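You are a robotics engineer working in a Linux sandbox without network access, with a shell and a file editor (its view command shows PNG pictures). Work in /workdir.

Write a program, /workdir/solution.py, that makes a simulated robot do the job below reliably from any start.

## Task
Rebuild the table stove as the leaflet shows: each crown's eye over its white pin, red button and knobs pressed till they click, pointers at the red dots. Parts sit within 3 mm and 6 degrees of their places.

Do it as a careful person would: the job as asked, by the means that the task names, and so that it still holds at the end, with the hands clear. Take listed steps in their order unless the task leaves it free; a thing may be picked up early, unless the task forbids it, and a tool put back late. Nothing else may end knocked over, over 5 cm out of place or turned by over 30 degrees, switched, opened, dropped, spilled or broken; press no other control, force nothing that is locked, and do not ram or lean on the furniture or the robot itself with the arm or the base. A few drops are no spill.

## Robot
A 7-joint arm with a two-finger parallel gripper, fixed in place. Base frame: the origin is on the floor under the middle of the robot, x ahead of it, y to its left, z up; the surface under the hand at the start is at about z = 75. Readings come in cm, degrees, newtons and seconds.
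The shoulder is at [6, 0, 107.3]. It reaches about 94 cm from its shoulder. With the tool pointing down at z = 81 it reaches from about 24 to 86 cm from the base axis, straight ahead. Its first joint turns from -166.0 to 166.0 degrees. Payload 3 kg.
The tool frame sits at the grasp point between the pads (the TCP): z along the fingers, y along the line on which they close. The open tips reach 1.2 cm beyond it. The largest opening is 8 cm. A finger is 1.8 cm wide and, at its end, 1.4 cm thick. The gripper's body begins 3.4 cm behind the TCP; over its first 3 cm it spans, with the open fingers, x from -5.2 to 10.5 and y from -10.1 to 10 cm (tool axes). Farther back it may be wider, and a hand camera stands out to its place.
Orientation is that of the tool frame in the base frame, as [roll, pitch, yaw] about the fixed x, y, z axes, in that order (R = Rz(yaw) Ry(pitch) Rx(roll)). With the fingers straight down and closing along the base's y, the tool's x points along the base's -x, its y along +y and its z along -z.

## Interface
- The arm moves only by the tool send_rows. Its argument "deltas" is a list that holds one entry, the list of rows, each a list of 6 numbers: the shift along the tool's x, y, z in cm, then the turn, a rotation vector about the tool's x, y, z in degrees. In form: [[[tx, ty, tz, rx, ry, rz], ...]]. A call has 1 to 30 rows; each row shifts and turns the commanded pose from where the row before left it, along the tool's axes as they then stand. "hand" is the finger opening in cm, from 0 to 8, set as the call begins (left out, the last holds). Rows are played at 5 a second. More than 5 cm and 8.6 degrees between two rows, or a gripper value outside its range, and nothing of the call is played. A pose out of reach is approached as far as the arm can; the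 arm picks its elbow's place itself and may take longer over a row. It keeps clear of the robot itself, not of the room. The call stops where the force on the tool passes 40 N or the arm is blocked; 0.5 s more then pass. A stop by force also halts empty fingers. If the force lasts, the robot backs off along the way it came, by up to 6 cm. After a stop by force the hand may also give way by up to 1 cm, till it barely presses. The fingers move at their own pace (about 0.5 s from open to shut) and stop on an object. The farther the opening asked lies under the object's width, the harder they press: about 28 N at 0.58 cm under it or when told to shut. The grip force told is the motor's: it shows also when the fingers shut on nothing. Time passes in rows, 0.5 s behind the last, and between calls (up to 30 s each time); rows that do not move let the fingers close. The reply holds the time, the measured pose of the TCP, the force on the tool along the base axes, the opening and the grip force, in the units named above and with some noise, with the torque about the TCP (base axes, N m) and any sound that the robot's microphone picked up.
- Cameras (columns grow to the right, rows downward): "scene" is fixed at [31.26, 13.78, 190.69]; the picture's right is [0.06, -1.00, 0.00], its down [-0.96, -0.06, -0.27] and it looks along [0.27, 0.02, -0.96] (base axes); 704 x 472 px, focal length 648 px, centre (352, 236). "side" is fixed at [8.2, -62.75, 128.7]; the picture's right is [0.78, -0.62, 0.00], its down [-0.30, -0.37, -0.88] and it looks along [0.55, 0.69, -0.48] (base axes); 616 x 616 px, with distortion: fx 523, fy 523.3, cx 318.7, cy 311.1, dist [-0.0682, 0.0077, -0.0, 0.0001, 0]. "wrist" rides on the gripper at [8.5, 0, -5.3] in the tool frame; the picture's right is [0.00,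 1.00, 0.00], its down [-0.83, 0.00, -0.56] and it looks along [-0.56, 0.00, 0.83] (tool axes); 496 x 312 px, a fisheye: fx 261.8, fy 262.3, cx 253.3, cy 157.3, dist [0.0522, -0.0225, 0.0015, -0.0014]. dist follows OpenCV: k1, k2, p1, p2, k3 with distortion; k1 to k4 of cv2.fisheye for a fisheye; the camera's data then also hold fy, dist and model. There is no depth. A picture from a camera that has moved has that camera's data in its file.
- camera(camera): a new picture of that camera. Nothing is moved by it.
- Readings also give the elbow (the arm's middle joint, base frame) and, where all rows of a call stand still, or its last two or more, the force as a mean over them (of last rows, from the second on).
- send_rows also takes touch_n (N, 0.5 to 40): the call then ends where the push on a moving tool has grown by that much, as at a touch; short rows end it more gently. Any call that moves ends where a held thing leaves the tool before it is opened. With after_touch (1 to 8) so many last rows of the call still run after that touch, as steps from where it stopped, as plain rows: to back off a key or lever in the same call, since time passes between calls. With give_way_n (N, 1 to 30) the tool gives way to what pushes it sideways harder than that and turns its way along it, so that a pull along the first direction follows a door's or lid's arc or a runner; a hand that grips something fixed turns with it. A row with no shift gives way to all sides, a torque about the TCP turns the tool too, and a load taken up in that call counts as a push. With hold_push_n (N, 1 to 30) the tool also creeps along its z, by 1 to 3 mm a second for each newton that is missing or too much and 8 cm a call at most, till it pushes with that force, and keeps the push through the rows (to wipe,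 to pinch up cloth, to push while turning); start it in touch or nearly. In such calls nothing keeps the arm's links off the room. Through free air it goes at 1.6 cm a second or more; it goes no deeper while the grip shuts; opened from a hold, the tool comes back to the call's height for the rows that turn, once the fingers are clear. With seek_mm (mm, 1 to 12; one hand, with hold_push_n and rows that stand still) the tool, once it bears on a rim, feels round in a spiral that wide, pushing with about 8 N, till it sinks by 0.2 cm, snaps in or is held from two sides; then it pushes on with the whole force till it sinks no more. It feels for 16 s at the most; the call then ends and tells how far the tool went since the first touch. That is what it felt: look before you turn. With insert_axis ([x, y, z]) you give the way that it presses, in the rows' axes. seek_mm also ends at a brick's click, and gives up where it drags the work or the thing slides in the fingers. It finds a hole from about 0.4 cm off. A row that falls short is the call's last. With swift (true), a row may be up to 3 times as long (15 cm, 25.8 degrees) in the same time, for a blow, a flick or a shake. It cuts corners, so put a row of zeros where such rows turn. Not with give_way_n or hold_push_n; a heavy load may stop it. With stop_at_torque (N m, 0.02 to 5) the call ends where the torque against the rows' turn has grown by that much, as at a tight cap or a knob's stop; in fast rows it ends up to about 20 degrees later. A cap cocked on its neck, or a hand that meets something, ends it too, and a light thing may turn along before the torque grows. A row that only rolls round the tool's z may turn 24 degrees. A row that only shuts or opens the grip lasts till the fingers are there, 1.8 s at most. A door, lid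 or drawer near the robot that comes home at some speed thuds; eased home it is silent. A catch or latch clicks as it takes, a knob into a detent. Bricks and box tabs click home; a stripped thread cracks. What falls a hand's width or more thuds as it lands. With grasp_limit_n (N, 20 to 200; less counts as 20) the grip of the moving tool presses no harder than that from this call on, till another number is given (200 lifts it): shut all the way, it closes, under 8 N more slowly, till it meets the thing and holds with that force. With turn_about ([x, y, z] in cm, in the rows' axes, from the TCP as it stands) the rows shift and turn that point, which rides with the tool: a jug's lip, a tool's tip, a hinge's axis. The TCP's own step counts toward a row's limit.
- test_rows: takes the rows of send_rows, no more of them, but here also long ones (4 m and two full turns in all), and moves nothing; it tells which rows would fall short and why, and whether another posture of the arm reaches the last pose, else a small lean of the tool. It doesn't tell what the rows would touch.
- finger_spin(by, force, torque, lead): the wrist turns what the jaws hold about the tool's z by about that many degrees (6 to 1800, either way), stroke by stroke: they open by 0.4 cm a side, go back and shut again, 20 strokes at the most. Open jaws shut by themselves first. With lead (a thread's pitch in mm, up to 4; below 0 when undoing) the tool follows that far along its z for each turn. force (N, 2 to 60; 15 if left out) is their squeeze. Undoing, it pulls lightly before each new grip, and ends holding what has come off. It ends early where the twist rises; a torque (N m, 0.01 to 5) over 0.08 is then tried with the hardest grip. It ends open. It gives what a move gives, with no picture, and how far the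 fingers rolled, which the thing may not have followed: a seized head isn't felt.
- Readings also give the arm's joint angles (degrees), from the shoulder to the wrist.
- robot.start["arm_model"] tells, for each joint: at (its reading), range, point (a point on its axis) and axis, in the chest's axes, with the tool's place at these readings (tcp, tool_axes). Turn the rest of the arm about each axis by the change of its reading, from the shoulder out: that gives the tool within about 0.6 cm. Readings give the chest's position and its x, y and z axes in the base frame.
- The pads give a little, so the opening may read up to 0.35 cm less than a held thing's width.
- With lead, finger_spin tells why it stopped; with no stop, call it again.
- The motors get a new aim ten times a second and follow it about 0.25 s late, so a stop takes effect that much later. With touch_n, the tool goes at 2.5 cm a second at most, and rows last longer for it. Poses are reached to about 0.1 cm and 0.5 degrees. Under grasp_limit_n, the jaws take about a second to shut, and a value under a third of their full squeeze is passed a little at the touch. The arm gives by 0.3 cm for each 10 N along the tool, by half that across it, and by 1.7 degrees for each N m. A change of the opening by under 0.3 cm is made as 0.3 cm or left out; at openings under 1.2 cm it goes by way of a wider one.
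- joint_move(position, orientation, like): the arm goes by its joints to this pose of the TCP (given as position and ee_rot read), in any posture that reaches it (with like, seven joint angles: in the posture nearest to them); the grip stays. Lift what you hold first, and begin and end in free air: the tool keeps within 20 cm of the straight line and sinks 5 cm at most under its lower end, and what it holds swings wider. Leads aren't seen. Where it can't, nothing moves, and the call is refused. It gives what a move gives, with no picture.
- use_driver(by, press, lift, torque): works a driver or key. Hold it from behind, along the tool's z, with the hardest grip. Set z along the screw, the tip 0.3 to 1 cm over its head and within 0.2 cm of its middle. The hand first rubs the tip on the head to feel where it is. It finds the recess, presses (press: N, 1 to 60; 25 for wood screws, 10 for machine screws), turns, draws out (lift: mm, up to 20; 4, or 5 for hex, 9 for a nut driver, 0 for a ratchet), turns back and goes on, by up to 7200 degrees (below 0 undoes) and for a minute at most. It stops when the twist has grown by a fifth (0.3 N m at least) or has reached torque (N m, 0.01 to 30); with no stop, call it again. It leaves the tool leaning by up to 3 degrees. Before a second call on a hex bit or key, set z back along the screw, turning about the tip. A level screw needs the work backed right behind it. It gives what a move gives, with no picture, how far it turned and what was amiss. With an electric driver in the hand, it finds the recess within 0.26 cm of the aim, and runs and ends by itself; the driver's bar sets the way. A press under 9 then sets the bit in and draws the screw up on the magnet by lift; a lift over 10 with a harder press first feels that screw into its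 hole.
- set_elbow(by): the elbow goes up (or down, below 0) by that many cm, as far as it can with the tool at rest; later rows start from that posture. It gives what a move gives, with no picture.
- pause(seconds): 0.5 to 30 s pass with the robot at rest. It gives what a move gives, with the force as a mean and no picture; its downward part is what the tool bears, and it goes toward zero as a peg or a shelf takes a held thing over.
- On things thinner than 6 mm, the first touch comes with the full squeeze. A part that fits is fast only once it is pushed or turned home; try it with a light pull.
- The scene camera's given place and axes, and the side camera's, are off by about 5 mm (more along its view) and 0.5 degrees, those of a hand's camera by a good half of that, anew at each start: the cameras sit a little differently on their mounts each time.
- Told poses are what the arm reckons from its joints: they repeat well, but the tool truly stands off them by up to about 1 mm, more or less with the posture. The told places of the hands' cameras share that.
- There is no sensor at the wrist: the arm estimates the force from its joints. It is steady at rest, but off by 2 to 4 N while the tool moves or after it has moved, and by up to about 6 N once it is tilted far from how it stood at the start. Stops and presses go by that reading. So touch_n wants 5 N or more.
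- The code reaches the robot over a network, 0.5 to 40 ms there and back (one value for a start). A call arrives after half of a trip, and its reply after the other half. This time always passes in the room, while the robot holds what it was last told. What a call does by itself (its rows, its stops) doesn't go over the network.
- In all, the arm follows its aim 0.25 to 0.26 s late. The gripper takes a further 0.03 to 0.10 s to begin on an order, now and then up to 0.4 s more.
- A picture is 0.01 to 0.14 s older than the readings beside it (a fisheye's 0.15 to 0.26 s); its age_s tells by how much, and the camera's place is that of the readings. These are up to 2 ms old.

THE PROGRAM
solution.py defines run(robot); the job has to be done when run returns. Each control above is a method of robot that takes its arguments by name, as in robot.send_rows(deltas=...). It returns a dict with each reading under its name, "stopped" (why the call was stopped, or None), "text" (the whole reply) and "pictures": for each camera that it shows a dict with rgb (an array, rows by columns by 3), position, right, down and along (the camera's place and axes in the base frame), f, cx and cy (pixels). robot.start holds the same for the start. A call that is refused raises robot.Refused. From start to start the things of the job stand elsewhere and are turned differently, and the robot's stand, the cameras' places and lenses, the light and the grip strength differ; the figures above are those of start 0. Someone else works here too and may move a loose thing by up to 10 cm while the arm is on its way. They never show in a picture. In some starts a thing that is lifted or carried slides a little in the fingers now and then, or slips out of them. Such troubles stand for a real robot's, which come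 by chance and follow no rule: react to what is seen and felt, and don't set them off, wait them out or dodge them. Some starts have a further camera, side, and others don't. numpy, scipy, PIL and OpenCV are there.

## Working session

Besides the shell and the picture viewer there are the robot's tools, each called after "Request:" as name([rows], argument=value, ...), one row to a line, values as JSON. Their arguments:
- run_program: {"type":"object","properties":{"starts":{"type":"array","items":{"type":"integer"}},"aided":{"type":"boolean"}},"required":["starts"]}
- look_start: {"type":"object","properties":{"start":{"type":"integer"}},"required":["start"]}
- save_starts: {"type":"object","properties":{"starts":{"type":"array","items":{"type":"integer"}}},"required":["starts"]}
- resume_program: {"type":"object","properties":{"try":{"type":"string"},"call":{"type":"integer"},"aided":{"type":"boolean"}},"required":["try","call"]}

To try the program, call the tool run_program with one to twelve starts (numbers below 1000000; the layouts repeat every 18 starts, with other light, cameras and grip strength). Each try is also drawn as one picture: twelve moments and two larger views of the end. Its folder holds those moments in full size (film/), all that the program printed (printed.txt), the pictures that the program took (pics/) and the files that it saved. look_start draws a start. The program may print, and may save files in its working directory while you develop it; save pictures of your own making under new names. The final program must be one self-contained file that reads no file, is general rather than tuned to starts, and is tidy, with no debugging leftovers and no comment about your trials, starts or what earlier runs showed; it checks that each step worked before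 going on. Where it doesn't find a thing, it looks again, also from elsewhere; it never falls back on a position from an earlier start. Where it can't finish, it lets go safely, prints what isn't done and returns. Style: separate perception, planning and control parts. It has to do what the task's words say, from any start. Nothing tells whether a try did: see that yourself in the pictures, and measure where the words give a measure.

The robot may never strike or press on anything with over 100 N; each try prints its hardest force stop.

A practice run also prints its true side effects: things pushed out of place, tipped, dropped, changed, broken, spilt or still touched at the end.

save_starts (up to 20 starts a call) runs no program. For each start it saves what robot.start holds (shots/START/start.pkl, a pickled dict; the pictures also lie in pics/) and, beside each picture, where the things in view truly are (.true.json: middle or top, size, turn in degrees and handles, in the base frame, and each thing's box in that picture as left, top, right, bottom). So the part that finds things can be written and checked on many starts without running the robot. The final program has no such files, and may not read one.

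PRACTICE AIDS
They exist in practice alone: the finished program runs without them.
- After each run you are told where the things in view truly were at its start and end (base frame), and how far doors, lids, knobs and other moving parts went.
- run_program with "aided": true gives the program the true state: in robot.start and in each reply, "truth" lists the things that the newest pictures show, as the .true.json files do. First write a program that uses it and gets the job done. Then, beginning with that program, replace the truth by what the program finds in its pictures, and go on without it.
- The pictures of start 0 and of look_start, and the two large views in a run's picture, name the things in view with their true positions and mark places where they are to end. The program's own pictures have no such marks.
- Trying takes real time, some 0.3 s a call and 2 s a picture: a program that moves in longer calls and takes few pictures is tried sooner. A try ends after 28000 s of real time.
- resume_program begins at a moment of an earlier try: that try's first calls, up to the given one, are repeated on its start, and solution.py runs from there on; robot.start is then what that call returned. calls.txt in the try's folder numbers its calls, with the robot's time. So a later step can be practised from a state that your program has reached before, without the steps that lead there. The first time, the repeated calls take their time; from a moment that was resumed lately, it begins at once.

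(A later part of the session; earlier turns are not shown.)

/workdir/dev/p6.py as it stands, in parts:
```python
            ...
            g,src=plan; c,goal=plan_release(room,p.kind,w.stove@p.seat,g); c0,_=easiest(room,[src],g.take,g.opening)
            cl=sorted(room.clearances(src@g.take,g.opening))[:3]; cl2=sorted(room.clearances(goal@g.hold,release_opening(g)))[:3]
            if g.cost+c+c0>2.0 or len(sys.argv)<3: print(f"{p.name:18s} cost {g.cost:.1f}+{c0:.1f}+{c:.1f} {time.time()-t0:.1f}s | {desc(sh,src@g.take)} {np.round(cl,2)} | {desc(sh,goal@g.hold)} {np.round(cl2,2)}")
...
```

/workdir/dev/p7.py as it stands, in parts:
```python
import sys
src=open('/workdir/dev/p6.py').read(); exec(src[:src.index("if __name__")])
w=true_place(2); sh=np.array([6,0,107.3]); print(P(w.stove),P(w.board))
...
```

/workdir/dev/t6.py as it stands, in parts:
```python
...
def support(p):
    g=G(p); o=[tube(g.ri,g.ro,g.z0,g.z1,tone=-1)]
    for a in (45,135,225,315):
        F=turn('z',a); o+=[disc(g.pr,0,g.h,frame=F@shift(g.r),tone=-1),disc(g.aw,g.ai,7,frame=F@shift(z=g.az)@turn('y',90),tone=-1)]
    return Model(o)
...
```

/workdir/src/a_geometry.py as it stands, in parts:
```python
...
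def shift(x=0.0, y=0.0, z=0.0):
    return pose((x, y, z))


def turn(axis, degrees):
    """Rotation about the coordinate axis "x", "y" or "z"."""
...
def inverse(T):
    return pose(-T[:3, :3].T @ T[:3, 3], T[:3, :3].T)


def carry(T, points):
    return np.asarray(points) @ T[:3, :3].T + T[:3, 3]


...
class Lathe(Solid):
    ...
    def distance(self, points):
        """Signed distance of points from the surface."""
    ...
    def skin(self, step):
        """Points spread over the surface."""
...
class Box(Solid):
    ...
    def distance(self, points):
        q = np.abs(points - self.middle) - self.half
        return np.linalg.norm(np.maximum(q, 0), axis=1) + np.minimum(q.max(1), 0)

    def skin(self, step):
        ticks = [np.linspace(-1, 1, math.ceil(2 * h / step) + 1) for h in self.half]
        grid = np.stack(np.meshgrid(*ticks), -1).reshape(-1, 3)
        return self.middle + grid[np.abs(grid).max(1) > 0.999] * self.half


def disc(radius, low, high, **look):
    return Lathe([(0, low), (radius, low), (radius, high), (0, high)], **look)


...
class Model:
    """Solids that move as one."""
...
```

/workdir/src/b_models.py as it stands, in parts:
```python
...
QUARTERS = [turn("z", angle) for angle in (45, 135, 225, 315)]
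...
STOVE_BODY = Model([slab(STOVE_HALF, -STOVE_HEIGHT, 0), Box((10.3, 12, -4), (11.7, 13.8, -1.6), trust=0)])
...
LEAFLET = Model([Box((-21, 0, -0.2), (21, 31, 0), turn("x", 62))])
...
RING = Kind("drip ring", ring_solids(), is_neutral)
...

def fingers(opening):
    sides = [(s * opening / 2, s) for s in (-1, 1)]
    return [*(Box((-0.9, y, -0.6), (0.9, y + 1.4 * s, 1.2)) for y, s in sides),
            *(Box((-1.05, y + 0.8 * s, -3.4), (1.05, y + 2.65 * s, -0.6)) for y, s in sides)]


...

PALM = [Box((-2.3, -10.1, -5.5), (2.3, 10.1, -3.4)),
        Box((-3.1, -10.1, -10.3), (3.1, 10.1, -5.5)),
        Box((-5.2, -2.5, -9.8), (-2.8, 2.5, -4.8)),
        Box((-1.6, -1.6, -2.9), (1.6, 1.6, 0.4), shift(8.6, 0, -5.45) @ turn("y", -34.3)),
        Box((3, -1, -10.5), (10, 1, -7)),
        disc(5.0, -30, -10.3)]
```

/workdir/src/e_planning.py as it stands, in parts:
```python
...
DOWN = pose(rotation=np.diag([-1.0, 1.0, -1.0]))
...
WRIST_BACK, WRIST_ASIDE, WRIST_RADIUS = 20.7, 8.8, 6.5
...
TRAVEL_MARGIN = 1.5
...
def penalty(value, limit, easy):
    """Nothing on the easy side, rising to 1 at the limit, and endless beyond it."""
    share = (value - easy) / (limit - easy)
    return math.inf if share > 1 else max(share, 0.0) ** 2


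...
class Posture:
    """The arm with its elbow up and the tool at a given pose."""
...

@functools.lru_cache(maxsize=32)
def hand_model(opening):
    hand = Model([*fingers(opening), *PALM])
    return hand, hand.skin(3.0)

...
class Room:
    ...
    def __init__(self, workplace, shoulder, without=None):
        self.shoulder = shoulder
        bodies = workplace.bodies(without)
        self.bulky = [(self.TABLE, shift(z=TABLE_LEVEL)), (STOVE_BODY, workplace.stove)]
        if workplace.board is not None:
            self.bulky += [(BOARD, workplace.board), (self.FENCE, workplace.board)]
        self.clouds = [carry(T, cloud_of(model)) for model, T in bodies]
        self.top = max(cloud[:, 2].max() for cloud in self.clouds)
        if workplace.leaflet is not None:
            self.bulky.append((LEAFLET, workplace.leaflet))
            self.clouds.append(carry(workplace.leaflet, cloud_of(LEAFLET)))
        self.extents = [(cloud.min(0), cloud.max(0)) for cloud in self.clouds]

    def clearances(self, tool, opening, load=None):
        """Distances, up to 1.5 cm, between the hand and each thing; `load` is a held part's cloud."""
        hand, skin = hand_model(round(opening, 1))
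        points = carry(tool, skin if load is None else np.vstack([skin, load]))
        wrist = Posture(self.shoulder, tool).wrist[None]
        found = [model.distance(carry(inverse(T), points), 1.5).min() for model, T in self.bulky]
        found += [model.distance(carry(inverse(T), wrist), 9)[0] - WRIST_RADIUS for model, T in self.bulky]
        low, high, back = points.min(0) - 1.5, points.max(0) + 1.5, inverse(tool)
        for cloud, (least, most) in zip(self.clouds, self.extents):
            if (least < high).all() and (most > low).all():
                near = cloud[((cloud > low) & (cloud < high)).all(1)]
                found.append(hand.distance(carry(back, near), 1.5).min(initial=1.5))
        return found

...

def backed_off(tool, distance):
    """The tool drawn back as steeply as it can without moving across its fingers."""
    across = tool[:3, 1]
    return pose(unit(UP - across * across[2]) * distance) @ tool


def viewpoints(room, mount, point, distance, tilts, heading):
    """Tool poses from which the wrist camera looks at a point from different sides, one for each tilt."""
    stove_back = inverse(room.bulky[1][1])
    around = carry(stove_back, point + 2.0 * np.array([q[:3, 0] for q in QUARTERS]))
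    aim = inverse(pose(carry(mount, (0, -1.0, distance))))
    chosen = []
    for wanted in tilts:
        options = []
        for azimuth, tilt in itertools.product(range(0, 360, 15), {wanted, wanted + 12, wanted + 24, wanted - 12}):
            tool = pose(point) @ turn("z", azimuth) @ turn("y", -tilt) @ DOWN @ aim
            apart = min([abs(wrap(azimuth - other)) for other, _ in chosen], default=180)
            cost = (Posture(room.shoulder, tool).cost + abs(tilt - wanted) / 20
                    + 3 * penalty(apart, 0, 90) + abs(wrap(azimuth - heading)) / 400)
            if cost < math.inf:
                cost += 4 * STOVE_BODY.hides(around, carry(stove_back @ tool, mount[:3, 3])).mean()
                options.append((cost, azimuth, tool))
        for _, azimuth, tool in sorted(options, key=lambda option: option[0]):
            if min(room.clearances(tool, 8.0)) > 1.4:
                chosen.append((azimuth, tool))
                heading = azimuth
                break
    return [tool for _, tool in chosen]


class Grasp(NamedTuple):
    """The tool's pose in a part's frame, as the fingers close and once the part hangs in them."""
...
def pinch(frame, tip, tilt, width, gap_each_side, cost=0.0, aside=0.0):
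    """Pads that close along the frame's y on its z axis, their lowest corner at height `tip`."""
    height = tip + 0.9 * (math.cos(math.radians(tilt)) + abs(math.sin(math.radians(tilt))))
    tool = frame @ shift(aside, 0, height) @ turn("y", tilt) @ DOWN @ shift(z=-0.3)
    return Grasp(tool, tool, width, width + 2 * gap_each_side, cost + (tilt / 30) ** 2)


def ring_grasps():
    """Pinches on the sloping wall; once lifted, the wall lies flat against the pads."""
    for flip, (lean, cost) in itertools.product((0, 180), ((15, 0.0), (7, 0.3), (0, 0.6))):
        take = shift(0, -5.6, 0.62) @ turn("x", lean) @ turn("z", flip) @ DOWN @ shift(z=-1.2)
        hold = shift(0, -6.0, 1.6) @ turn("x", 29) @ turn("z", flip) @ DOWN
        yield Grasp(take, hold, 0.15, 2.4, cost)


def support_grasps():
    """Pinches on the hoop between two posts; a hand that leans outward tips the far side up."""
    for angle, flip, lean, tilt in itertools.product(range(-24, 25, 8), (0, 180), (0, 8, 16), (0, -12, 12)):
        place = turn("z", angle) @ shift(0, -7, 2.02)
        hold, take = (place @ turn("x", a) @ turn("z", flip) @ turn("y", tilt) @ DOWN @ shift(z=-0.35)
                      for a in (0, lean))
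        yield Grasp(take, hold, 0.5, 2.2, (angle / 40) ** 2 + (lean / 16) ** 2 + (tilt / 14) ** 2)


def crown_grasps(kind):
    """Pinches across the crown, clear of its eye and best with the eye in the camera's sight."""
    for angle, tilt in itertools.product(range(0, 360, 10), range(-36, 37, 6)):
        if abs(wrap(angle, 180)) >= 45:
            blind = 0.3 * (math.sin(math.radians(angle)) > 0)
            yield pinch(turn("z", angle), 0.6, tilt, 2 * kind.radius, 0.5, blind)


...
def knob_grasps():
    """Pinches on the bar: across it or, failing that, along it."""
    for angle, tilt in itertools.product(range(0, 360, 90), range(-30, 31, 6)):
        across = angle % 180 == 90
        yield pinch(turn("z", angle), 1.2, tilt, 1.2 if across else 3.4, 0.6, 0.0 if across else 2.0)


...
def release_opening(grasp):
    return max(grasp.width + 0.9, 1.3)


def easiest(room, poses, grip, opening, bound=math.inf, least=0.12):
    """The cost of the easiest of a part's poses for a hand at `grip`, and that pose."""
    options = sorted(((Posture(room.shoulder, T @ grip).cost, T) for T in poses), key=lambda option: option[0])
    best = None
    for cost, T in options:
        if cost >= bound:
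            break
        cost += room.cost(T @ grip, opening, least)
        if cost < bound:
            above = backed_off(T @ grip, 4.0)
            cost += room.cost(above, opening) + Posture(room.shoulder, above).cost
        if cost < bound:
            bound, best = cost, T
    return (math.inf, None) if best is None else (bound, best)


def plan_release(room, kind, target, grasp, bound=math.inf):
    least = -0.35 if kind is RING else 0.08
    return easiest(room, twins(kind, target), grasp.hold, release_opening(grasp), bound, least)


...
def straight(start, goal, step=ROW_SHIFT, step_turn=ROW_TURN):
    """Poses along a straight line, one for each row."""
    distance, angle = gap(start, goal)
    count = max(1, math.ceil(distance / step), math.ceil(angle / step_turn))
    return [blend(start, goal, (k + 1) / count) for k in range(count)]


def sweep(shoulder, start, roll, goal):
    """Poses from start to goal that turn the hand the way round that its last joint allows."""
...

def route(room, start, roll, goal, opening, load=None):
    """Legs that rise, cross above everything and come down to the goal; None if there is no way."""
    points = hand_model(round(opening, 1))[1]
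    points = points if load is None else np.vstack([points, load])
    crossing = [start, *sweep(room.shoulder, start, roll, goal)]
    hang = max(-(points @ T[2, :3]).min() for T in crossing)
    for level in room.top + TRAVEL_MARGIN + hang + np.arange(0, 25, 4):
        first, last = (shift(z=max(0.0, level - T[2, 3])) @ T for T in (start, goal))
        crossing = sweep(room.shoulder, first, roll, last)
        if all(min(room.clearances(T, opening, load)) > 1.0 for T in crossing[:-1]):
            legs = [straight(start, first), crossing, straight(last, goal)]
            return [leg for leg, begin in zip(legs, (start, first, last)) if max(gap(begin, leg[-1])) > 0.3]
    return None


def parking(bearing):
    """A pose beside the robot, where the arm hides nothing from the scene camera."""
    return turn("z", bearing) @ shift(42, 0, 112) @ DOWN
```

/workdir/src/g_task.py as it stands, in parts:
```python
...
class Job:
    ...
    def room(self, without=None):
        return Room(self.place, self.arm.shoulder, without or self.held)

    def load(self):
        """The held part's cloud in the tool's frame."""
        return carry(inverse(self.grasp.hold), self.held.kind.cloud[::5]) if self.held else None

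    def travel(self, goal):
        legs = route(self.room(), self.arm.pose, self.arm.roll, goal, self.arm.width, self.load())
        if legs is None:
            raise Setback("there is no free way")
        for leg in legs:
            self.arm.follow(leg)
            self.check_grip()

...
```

```bash
cd /workdir; export OMP_NUM_THREADS=1 OPENBLAS_NUM_THREADS=1
python - <<'EOF'
s=open('/workdir/src/e_planning.py').read()
a=s.index('@functools.lru_cache(maxsize=32)\ndef hand_model'); b=s.index('@functools.lru_cache(maxsize=32)\ndef cloud_of')
s=s[:a]+s[b:]
s=s.replace('''@functools.lru_cache(maxsize=32)
def cloud_of(model):
    return model.skin(0.35 if model.bound < 22 else 0.8)
''','''@functools.cache
def cloud_of(model, step):
    return model.skin(step)
''')
s=s.replace("self.clouds = [carry(T, cloud_of(model)) for model, T in bodies]","self.clouds = [carry(T, cloud_of(model, 0.7 if model is STOVE_BODY else 0.35)) for model, T in bodies]")
s=s.replace("cloud_of(LEAFLET)","cloud_of(LEAFLET, 1.0)")
a=s.index('    def clearances(self'); b=s.index('def backed_off')
s=s[:a]+'''    def clearances(self, model, T):
        """Distances, up to 1.5 cm, between a model at pose T and each thing near it."""
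        points = carry(T, cloud_of(model, 3.0))
        found = [body.distance(carry(inverse(B), points), 1.5).min() for body, B in self.bulky]
        low, high, back = points.min(0) - 1.5, points.max(0) + 1.5, inverse(T)
        for cloud, (least, most) in zip(self.clouds, self.extents):
            if (least < high).all() and (most > low).all():
                near = cloud[((cloud > low) & (cloud < high)).all(1)]
                found.append(model.distance(carry(back, near), 1.5).min(initial=1.5))
        return found

    def arm_clearances(self, tool):
        wrist = Posture(self.shoulder, tool).wrist[None]
        return [*self.clearances(PALM, tool),
                *(body.distance(carry(inverse(B), wrist), 9)[0] - WRIST_RADIUS for body, B in self.bulky)]

    def is_free(self, tool, opening, margin):
        return min(self.arm_clearances(tool) + self.clearances(fingers(round(opening, 1)), tool)) > margin

    def cost(self, tool, opening, least=0.1):
        """Grows as the hand gets near things; the fingers may come as near as `least`."""
        cost = sum(penalty(c, 0.25, 1.2) for c in self.arm_clearances(tool))
        if cost < math.inf:
            cost += sum(penalty(c, least, 0.7) for c in self.clearances(fingers(round(opening, 1)), tool)) / 2
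        return cost


'''+s[b:]
s=s.replace("if min(room.clearances(tool, 8.0)) > 1.4:","if room.is_free(tool, 8.0, 1.4):")
a=s.index('def ring_grasps'); b=s.index('def crown_grasps')
s=s[:a]+'''def ring_grasps():
    """Pinches on the sloping wall; once lifted, the wall lies flat against the pads."""
    for flip, (lean, tip, cost) in itertools.product((0, 180), ((15, 0.8, 0.0), (7, 0.72, 0.3), (0, 0.7, 0.6))):
        take = shift(0, -5.55, tip) @ turn("x", lean) @ turn("z", flip) @ DOWN @ shift(z=-1.2)
        hold = shift(0, -5.89, 1.86) @ turn("x", 29) @ turn("z", flip) @ DOWN
        yield Grasp(take, hold, 0.15, 2.2, cost)


def support_grasps():
    """Pinches on the corner of a post and its arm, best with the camera over the support."""
    for flip, tilt in itertools.product((0, 180), range(-36, 37, 6)):
        yield pinch(QUARTERS[0] @ shift(6.55) @ turn("z", flip), 2.75, tilt, 0.68, 0.7, 1.0 if flip else 0.0)


'''+s[b:]
s=s.replace("yield pinch(turn(\"z\", angle), 1.2, tilt","yield pinch(turn(\"z\", angle), 1.4, tilt")
s=s.replace("least=0.12):","least=0.1):").replace("least = -0.35 if kind is RING else 0.08","least = -0.45 if kind is RING else 0.05")
a=s.index('def route('); b=s.index('def parking')
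s=s[:a]+'''def route(room, start, roll, goal, opening, load=None):
    """Legs that rise, cross above everything and come down to the goal; None if there is no way.

    `load` is the model of a held part and its pose in the tool's frame.
    """
    points = [cloud_of(PALM, 3.0), cloud_of(fingers(round(opening, 1)), 3.0)]
    points = np.vstack(points + ([carry(load[1], cloud_of(load[0], 1.0))] if load else []))
    hang = max(-(points @ T[2, :3]).min() for T in [start, *sweep(room.shoulder, start, roll, goal)])
    for level in room.top + TRAVEL_MARGIN + hang + np.arange(0, 25, 4):
        first, last = (shift(z=max(0.0, level - T[2, 3])) @ T for T in (start, goal))
        crossing = sweep(room.shoulder, first, roll, last)
        if all(room.is_free(T, opening, 1.0) and (not load or min(room.clearances(load[0], T @ load[1])) > 1.0)
               for T in crossing[:-1]):
            legs = [straight(start, first), crossing, straight(last, goal)]
            return [leg for leg, begin in zip(legs, (start, first, last)) if max(gap(begin, leg[-1])) > 0.3]
    return None


'''+s[b:]
open('/workdir/src/e_planning.py','w').write(s)
s=open('/workdir/src/b_models.py').read()
s=s.replace('''def fingers(opening):
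    sides = [(s * opening / 2, s) for s in (-1, 1)]
    return [*(Box((-0.9, y, -0.6), (0.9, y + 1.4 * s, 1.2)) for y, s in sides),
            *(Box((-1.05, y + 0.8 * s, -3.4), (1.05, y + 2.65 * s, -0.6)) for y, s in sides)]''','''@functools.cache
def fingers(opening):
    sides = [(s * opening / 2, s) for s in (-1, 1)]
    return Model([*(Box((-0.9, y, -0.6), (0.9, y + 1.4 * s, 1.2)) for y, s in sides),
                  *(Box((-1.05, y + 0.8 * s, -3.4), (1.05, y + 2.65 * s, -0.6)) for y, s in sides)])''')
a=s.index('PALM = [')
s=s[:a]+'''PALM = Model([Box((-2.3, -10.1, -5.5), (2.3, 10.1, -3.4)),
              Box((-3.1, -10.1, -10.3), (3.1, 10.1, -5.5)),
              Box((-5.2, -2.5, -9.8), (-2.8, 2.5, -4.8)),
              Box((-1.6, -1.6, -2.9), (1.6, 1.6, 0.4), shift(8.6, 0, -5.45) @ turn("y", -34.3)),
              Box((3, -1, -10.5), (10, 1, -7)),
              disc(5.0, -30, -10.3)])
'''
open('/workdir/src/b_models.py','w').write(s)
s=open('/workdir/src/g_task.py').read()
s=s.replace('''    def load(self):
        """The held part's cloud in the tool's frame."""
        return carry(inverse(self.grasp.hold), self.held.kind.cloud[::5]) if self.held else None

''','').replace('''        legs = route(self.room(), self.arm.pose, self.arm.roll, goal, self.arm.width, self.load())''','''        load = self.held and (self.held.kind.model, inverse(self.grasp.hold))
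        legs = route(self.room(), self.arm.pose, self.arm.roll, goal, self.arm.width, load)''')
open('/workdir/src/g_task.py','w').write(s)
s=open('/workdir/dev/p6.py').read()
s=s.replace("cl=sorted(room.clearances(src@g.take,g.opening))[:3]; cl2=sorted(room.clearances(goal@g.hold,release_opening(g)))[:3]","cl=[min(room.arm_clearances(src@g.take)),min(room.clearances(fingers(g.opening),src@g.take))]; cl2=[min(room.arm_clearances(goal@g.hold)),min(room.clearances(fingers(release_opening(g)),goal@g.hold))]")
open('/workdir/dev/p6.py','w').write(s)
EOF
python dev/p6.py 2;  python dev/p6.py 0 1 3 4 5 6 7 8 9 > /tmp/a & python dev/p6.py 10 11 12 13 14 15 16 17 > /tmp/b; wait; cat /tmp/a /tmp/b | cut -c1-200
```

```text
--- 2 head 0 lean 0 reach 33.6 bend 70 roll 21 [34.4, -42.8, -11.3, 151.8, -8.1, 70.6, 28.7]
left drip ring     cost 0.0+0.1+0.5 0.2s | head 90 lean 15 reach 60.1 bend 30 roll -25 [1.5  0.48] | head 10 lean 29 reach 65.4 bend 68 roll 37 [ 1.5  -0.18]
right drip ring    cost 0.0+0.0+0.5 0.2s | head -7 lean 15 reach 46.5 bend 33 roll -45 [1.5  1.35] | head -10 lean 29 reach 54.7 bend 44 roll -28 [ 1.5  -0.18]
large crown NONE 0.1
small crown        cost 0.0+0.0+0.0 0.1s | head -29 lean 6 reach 66.7 bend 44 roll 24 [1.4  0.57] | head 180 lean 6 reach 58.1 bend 50 roll -174 [1.5 0.7]
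large lid          cost 0.2+3.0+0.1 0.6s | head 110 lean 12 reach 70.7 bend 65 roll -71 [0.33 0.47] | head 150 lean 12 reach 57.7 bend 36 roll -115 [1.5  0.47]
small lid          cost 0.0+0.1+0.1 0.3s | head 110 lean 6 reach 60.5 bend 44 roll -123 [1.41 0.47] | head 0 lean 6 reach 53.7 bend 32 roll 8 [1.5  0.47]
left pan support   cost 0.4+0.1+0.0 0.0s | head -145 lean 18 reach 68.1 bend 34 roll -180 [1.5 1.5] | head -45 lean 18 reach 66.5 bend 68 roll 50 [1.5 1.5]
right pan support  cost 0.0+0.0+0.0 0.0s | head 149 lean 0 reach 66.7 bend 52 roll -165 [1.5 1.5] | head -45 lean 0 reach 60.1 bend 47 roll 47 [1.5 1.2]
left knob          cost 2.2+0.4+0.0 0.1s | head 120 lean 12 reach 63.7 bend 48 roll -73 [0.73 1.37] | head 90 lean 12 reach 51.5 bend 44 roll -51 [0.99 0.79]
right knob         cost 2.2+0.4+0.0 0.1s | head 60 lean 12 reach 50.9 bend 27 roll -91 [0.73 1.37] | head 90 lean 12 reach 44.3 bend 31 roll -104 [0.99 0.79]
red button         cost 0.0+0.1+0.2 0.4s | head -39 lean 0 reach 51.2 bend 28 roll 27 [1.21 0.42] | head -30 lean 0 reach 46.2 bend 30 roll 47 [1.34 0.4 ]
--- 0 head 0 lean 0 reach 35.2 bend 70 roll -16 [-14.5, -39.1, -1.4, 149.0, -0.8, 70.0, -15.3]
large crown NONE 0.1
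--- 1 head -0 lean 0 reach 36.9 bend 66 roll 17 [15.3, -32.0, 1.4, 146.0, 0.7, 66.1, 16.2]
large crown NONE 0.1
large lid          cost 0.2+1.9+0.1 0.6s | head 110 lean 12 reach 69.6 bend 62 roll -65 [0.33 0.46] | head 30 lean 12 reach 62.0 bend 63 roll -3 [1.5  0.47]
left knob          cost 2.2+0.4+0.0 0.1s | head 120 lean 12 reach 63.1 bend 49 roll -68 [0.74 1.36] | head 90 lean 12 reach 49.9 bend 43 roll -45 [0.99 0.79]
--- 3 head -0 lean 0 reach 38.7 bend 55 roll 34 [32.9, -17.2, 1.5, 142.5, 0.6, 54.7, 34.0]
large crown NONE 0.1
small crown NONE 0.2
left knob          cost 0.0+3.0+0.0 0.1s | head 89 lean 0 reach 53.6 bend 32 roll -13 [0.37 0.21] | head 45 lean 0 reach 48.7 bend 33 roll 19 [1.5 0.8]
right knob         cost 2.2+0.3+0.0 0.1s | head 105 lean 12 reach 53.8 bend 31 roll -93 [0.74 1.37] | head 135 lean 12 reach 46.0 bend 33 roll -109 [0.99 0.79]
--- 4 head 0 lean 0 reach 48.5 bend 66 roll 38 [36.1, -8.6, 1.8, 122.4, 0.3, 66.2, 37.8]
large crown NONE 0.1
right knob         cost 2.0+0.0+0.0 0.1s | head 120 lean 6 reach 63.4 bend 46 roll -80 [1.   1.36] | head -180 lean 8 reach 55.7 bend 31 roll -168 [1.21 0.85]
--- 5 head 0 lean 0 reach 33.7 bend 70 roll 7 [11.0, -41.7, -3.7, 151.8, -2.8, 70.0, 9.1]
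large crown NONE 0.1
large lid          cost 0.2+1.9+0.1 0.6s | head 110 lean 12 reach 69.6 bend 62 roll -65 [0.33 0.47] | head 30 lean 12 reach 62.0 bend 63 roll -3 [1.5  0.47]
left knob          cost 2.2+0.4+0.0 0.1s | head 120 lean 12 reach 63.1 bend 49 roll -68 [0.73 1.37] | head 90 lean 12 reach 50.0 bend 43 roll -45 [0.99 0.79]
--- 6 head 0 lean 0 reach 39.6 bend 58 roll 39 [38.3, -18.4, 0.6, 140.7, 0.2, 57.7, 38.7]
large crown        cost 0.0+2.8+0.0 0.2s | head 155 lean 6 reach 69.4 bend 53 roll -125 [0.42 0.18] | head 2 lean 6 reach 42.8 bend 35 roll 0 [1.5  0.62]
red button NONE 0.6
--- 7 head 0 lean 0 reach 41.2 bend 60 roll 50 [49.9, -17.8, 0.0, 137.5, 0.0, 60.3, 49.9]
left knob          cost 2.2+0.0+0.1 0.1s | head 120 lean 12 reach 56.9 bend 39 roll -70 [1.5  1.36] | head 87 lean 12 reach 37.6 bend 29 roll -38 [0.99 0.79]
--- 8 head 0 lean 0 reach 36.3 bend 58 roll 36 [36.3, -24.8, 0.2, 147.0, 0.1, 57.8, 36.4]
large crown NONE 0.1
large lid          cost 0.2+3.0+0.1 0.6s | head 110 lean 12 reach 70.7 bend 65 roll -71 [0.33 0.47] | head 150 lean 12 reach 57.7 bend 36 roll -115 [1.5  0.47]
left knob          cost 2.2+0.4+0.0 0.1s | head 120 lean 12 reach 63.7 bend 48 roll -73 [0.73 1.37] | head 90 lean 12 reach 51.5 bend 44 roll -51 [0.99 0.79]
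right knob         cost 2.2+0.4+0.0 0.1s | head 60 lean 12 reach 50.9 bend 27 roll -91 [0.73 1.37] | head 90 lean 12 reach 44.3 bend 31 roll -104 [0.99 0.79]
--- 9 head -0 lean 0 reach 40.5 bend 53 roll -6 [-1.6, -12.2, -4.2, 139.0, -1.1, 53.1, -5.1]
large crown NONE 0.1
large lid          cost 0.2+1.9+0.1 0.6s | head 110 lean 12 reach 69.6 bend 62 roll -65 [0.33 0.47] | head -30 lean 12 reach 60.1 bend 55 roll 47 [1.5  0.47]
left knob          cost 2.2+0.4+0.0 0.1s | head 120 lean 12 reach 63.1 bend 49 roll -68 [0.73 1.37] | head 90 lean 12 reach 50.0 bend 43 roll -45 [0.99 0.79]
right knob         cost 2.2+0.8+0.1 0.1s | head 60 lean 12 reach 45.6 bend 20 roll -92 [0.74 1.37] | head 90 lean 12 reach 40.1 bend 26 roll -101 [0.99 0.79]
--- 10 head 0 lean 0 reach 49.3 bend 63 roll 63 [60.8, -3.6, 1.7, 120.7, 0.1, 63.0, 62.5]
large crown NONE 0.1
large lid          cost 0.2+3.0+0.1 0.6s | head 110 lean 12 reach 70.7 bend 65 roll -71 [0.33 0.47] | head -30 lean 12 reach 63.0 bend 60 roll 43 [1.5  0.47]
left knob          cost 2.2+0.4+0.0 0.1s | head 120 lean 12 reach 63.7 bend 48 roll -73 [0.73 1.37] | head 90 lean 12 reach 51.5 bend 44 roll -51 [0.99 0.79]
--- 11 head -0 lean 0 reach 43.9 bend 63 roll 39 [37.0, -15.1, 1.5, 132.1, 0.4, 63.0, 38.2]
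large crown NONE 0.1
--- 12 head -0 lean 0 reach 48.0 bend 66 roll 60 [59.1, -9.4, 0.6, 123.7, 0.1, 65.8, 59.6]
large crown NONE 0.1
large lid          cost 0.2+1.8+0.1 0.6s | head 110 lean 12 reach 69.6 bend 62 roll -65 [0.33 0.47] | head -30 lean 12 reach 60.1 bend 55 roll 47 [1.5  0.47]
left knob          cost 2.2+0.4+0.0 0.1s | head 120 lean 12 reach 63.1 bend 49 roll -68 [0.73 1.37] | head 90 lean 12 reach 50.0 bend 43 roll -45 [0.99 0.79]
right knob         cost 2.2+0.8+0.1 0.1s | head 60 lean 12 reach 45.6 bend 20 roll -92 [0.72 1.37] | head 90 lean 12 reach 40.1 bend 26 roll -101 [0.99 0.79]
--- 13 head 0 lean 0 reach 38.0 bend 54 roll 20 [18.5, -18.2, 1.5, 143.7, 0.6, 54.5, 19.6]
large crown NONE 0.1
large lid          cost 0.2+1.9+0.1 0.6s | head 110 lean 12 reach 69.6 bend 62 roll -65 [0.33 0.46] | head 30 lean 12 reach 62.0 bend 63 roll -3 [1.5  0.47]
left knob          cost 2.2+0.4+0.0 0.1s | head 120 lean 12 reach 63.1 bend 49 roll -68 [0.72 1.36] | head 90 lean 12 reach 50.0 bend 43 roll -45 [0.99 0.79]
--- 14 head -0 lean 0 reach 31.2 bend 64 roll -3 [7.4, -41.1, -9.8, 156.3, -7.0, 64.7, 3.0]
left knob          cost 2.0+0.0+0.0 0.1s | head 120 lean 6 reach 56.5 bend 37 roll -79 [1.5  1.37] | head 21 lean 3 reach 50.5 bend 39 roll 0 [1.21 0.85]
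--- 15 head -0 lean 0 reach 37.1 bend 54 roll 5 [4.6, -19.5, 0.2, 145.5, 0.1, 53.9, 4.7]
large crown NONE 0.1
large lid          cost 0.2+1.9+0.1 0.6s | head 110 lean 12 reach 69.6 bend 62 roll -65 [0.33 0.46] | head 30 lean 12 reach 62.0 bend 63 roll -3 [1.5  0.47]
left knob          cost 2.2+0.4+0.0 0.1s | head 120 lean 12 reach 63.1 bend 49 roll -68 [0.73 1.36] | head 90 lean 12 reach 50.0 bend 43 roll -45 [0.99 0.79]
--- 16 head 0 lean 0 reach 34.6 bend 74 roll -14 [-3.6, -44.5, -8.4, 150.1, -6.1, 74.3, -8.0]
large crown NONE 0.1
--- 17 head -0 lean 0 reach 41.7 bend 64 roll 35 [34.2, -20.8, 0.3, 136.6, 0.0, 64.2, 34.4]
large crown NONE 0.1
large lid          cost 0.2+1.8+0.1 0.6s | head 110 lean 12 reach 69.6 bend 62 roll -65 [0.33 0.46] | head 30 lean 12 reach 62.0 bend 63 roll -3 [1.5  0.47]
left knob          cost 2.2+0.4+0.0 0.1s | head 120 lean 12 reach 63.1 bend 49 roll -68 [0.73 1.36] | head 90 lean 12 reach 49.9 bend 43 roll -45 [0.99 0.79]
right knob         cost 2.2+0.8+0.1 0.1s | head 60 lean 12 reach 45.6 bend 20 roll -92 [0.73 1.36] | head 90 lean 12 reach 40.1 bend 26 roll -101 [0.99 0.79]
```

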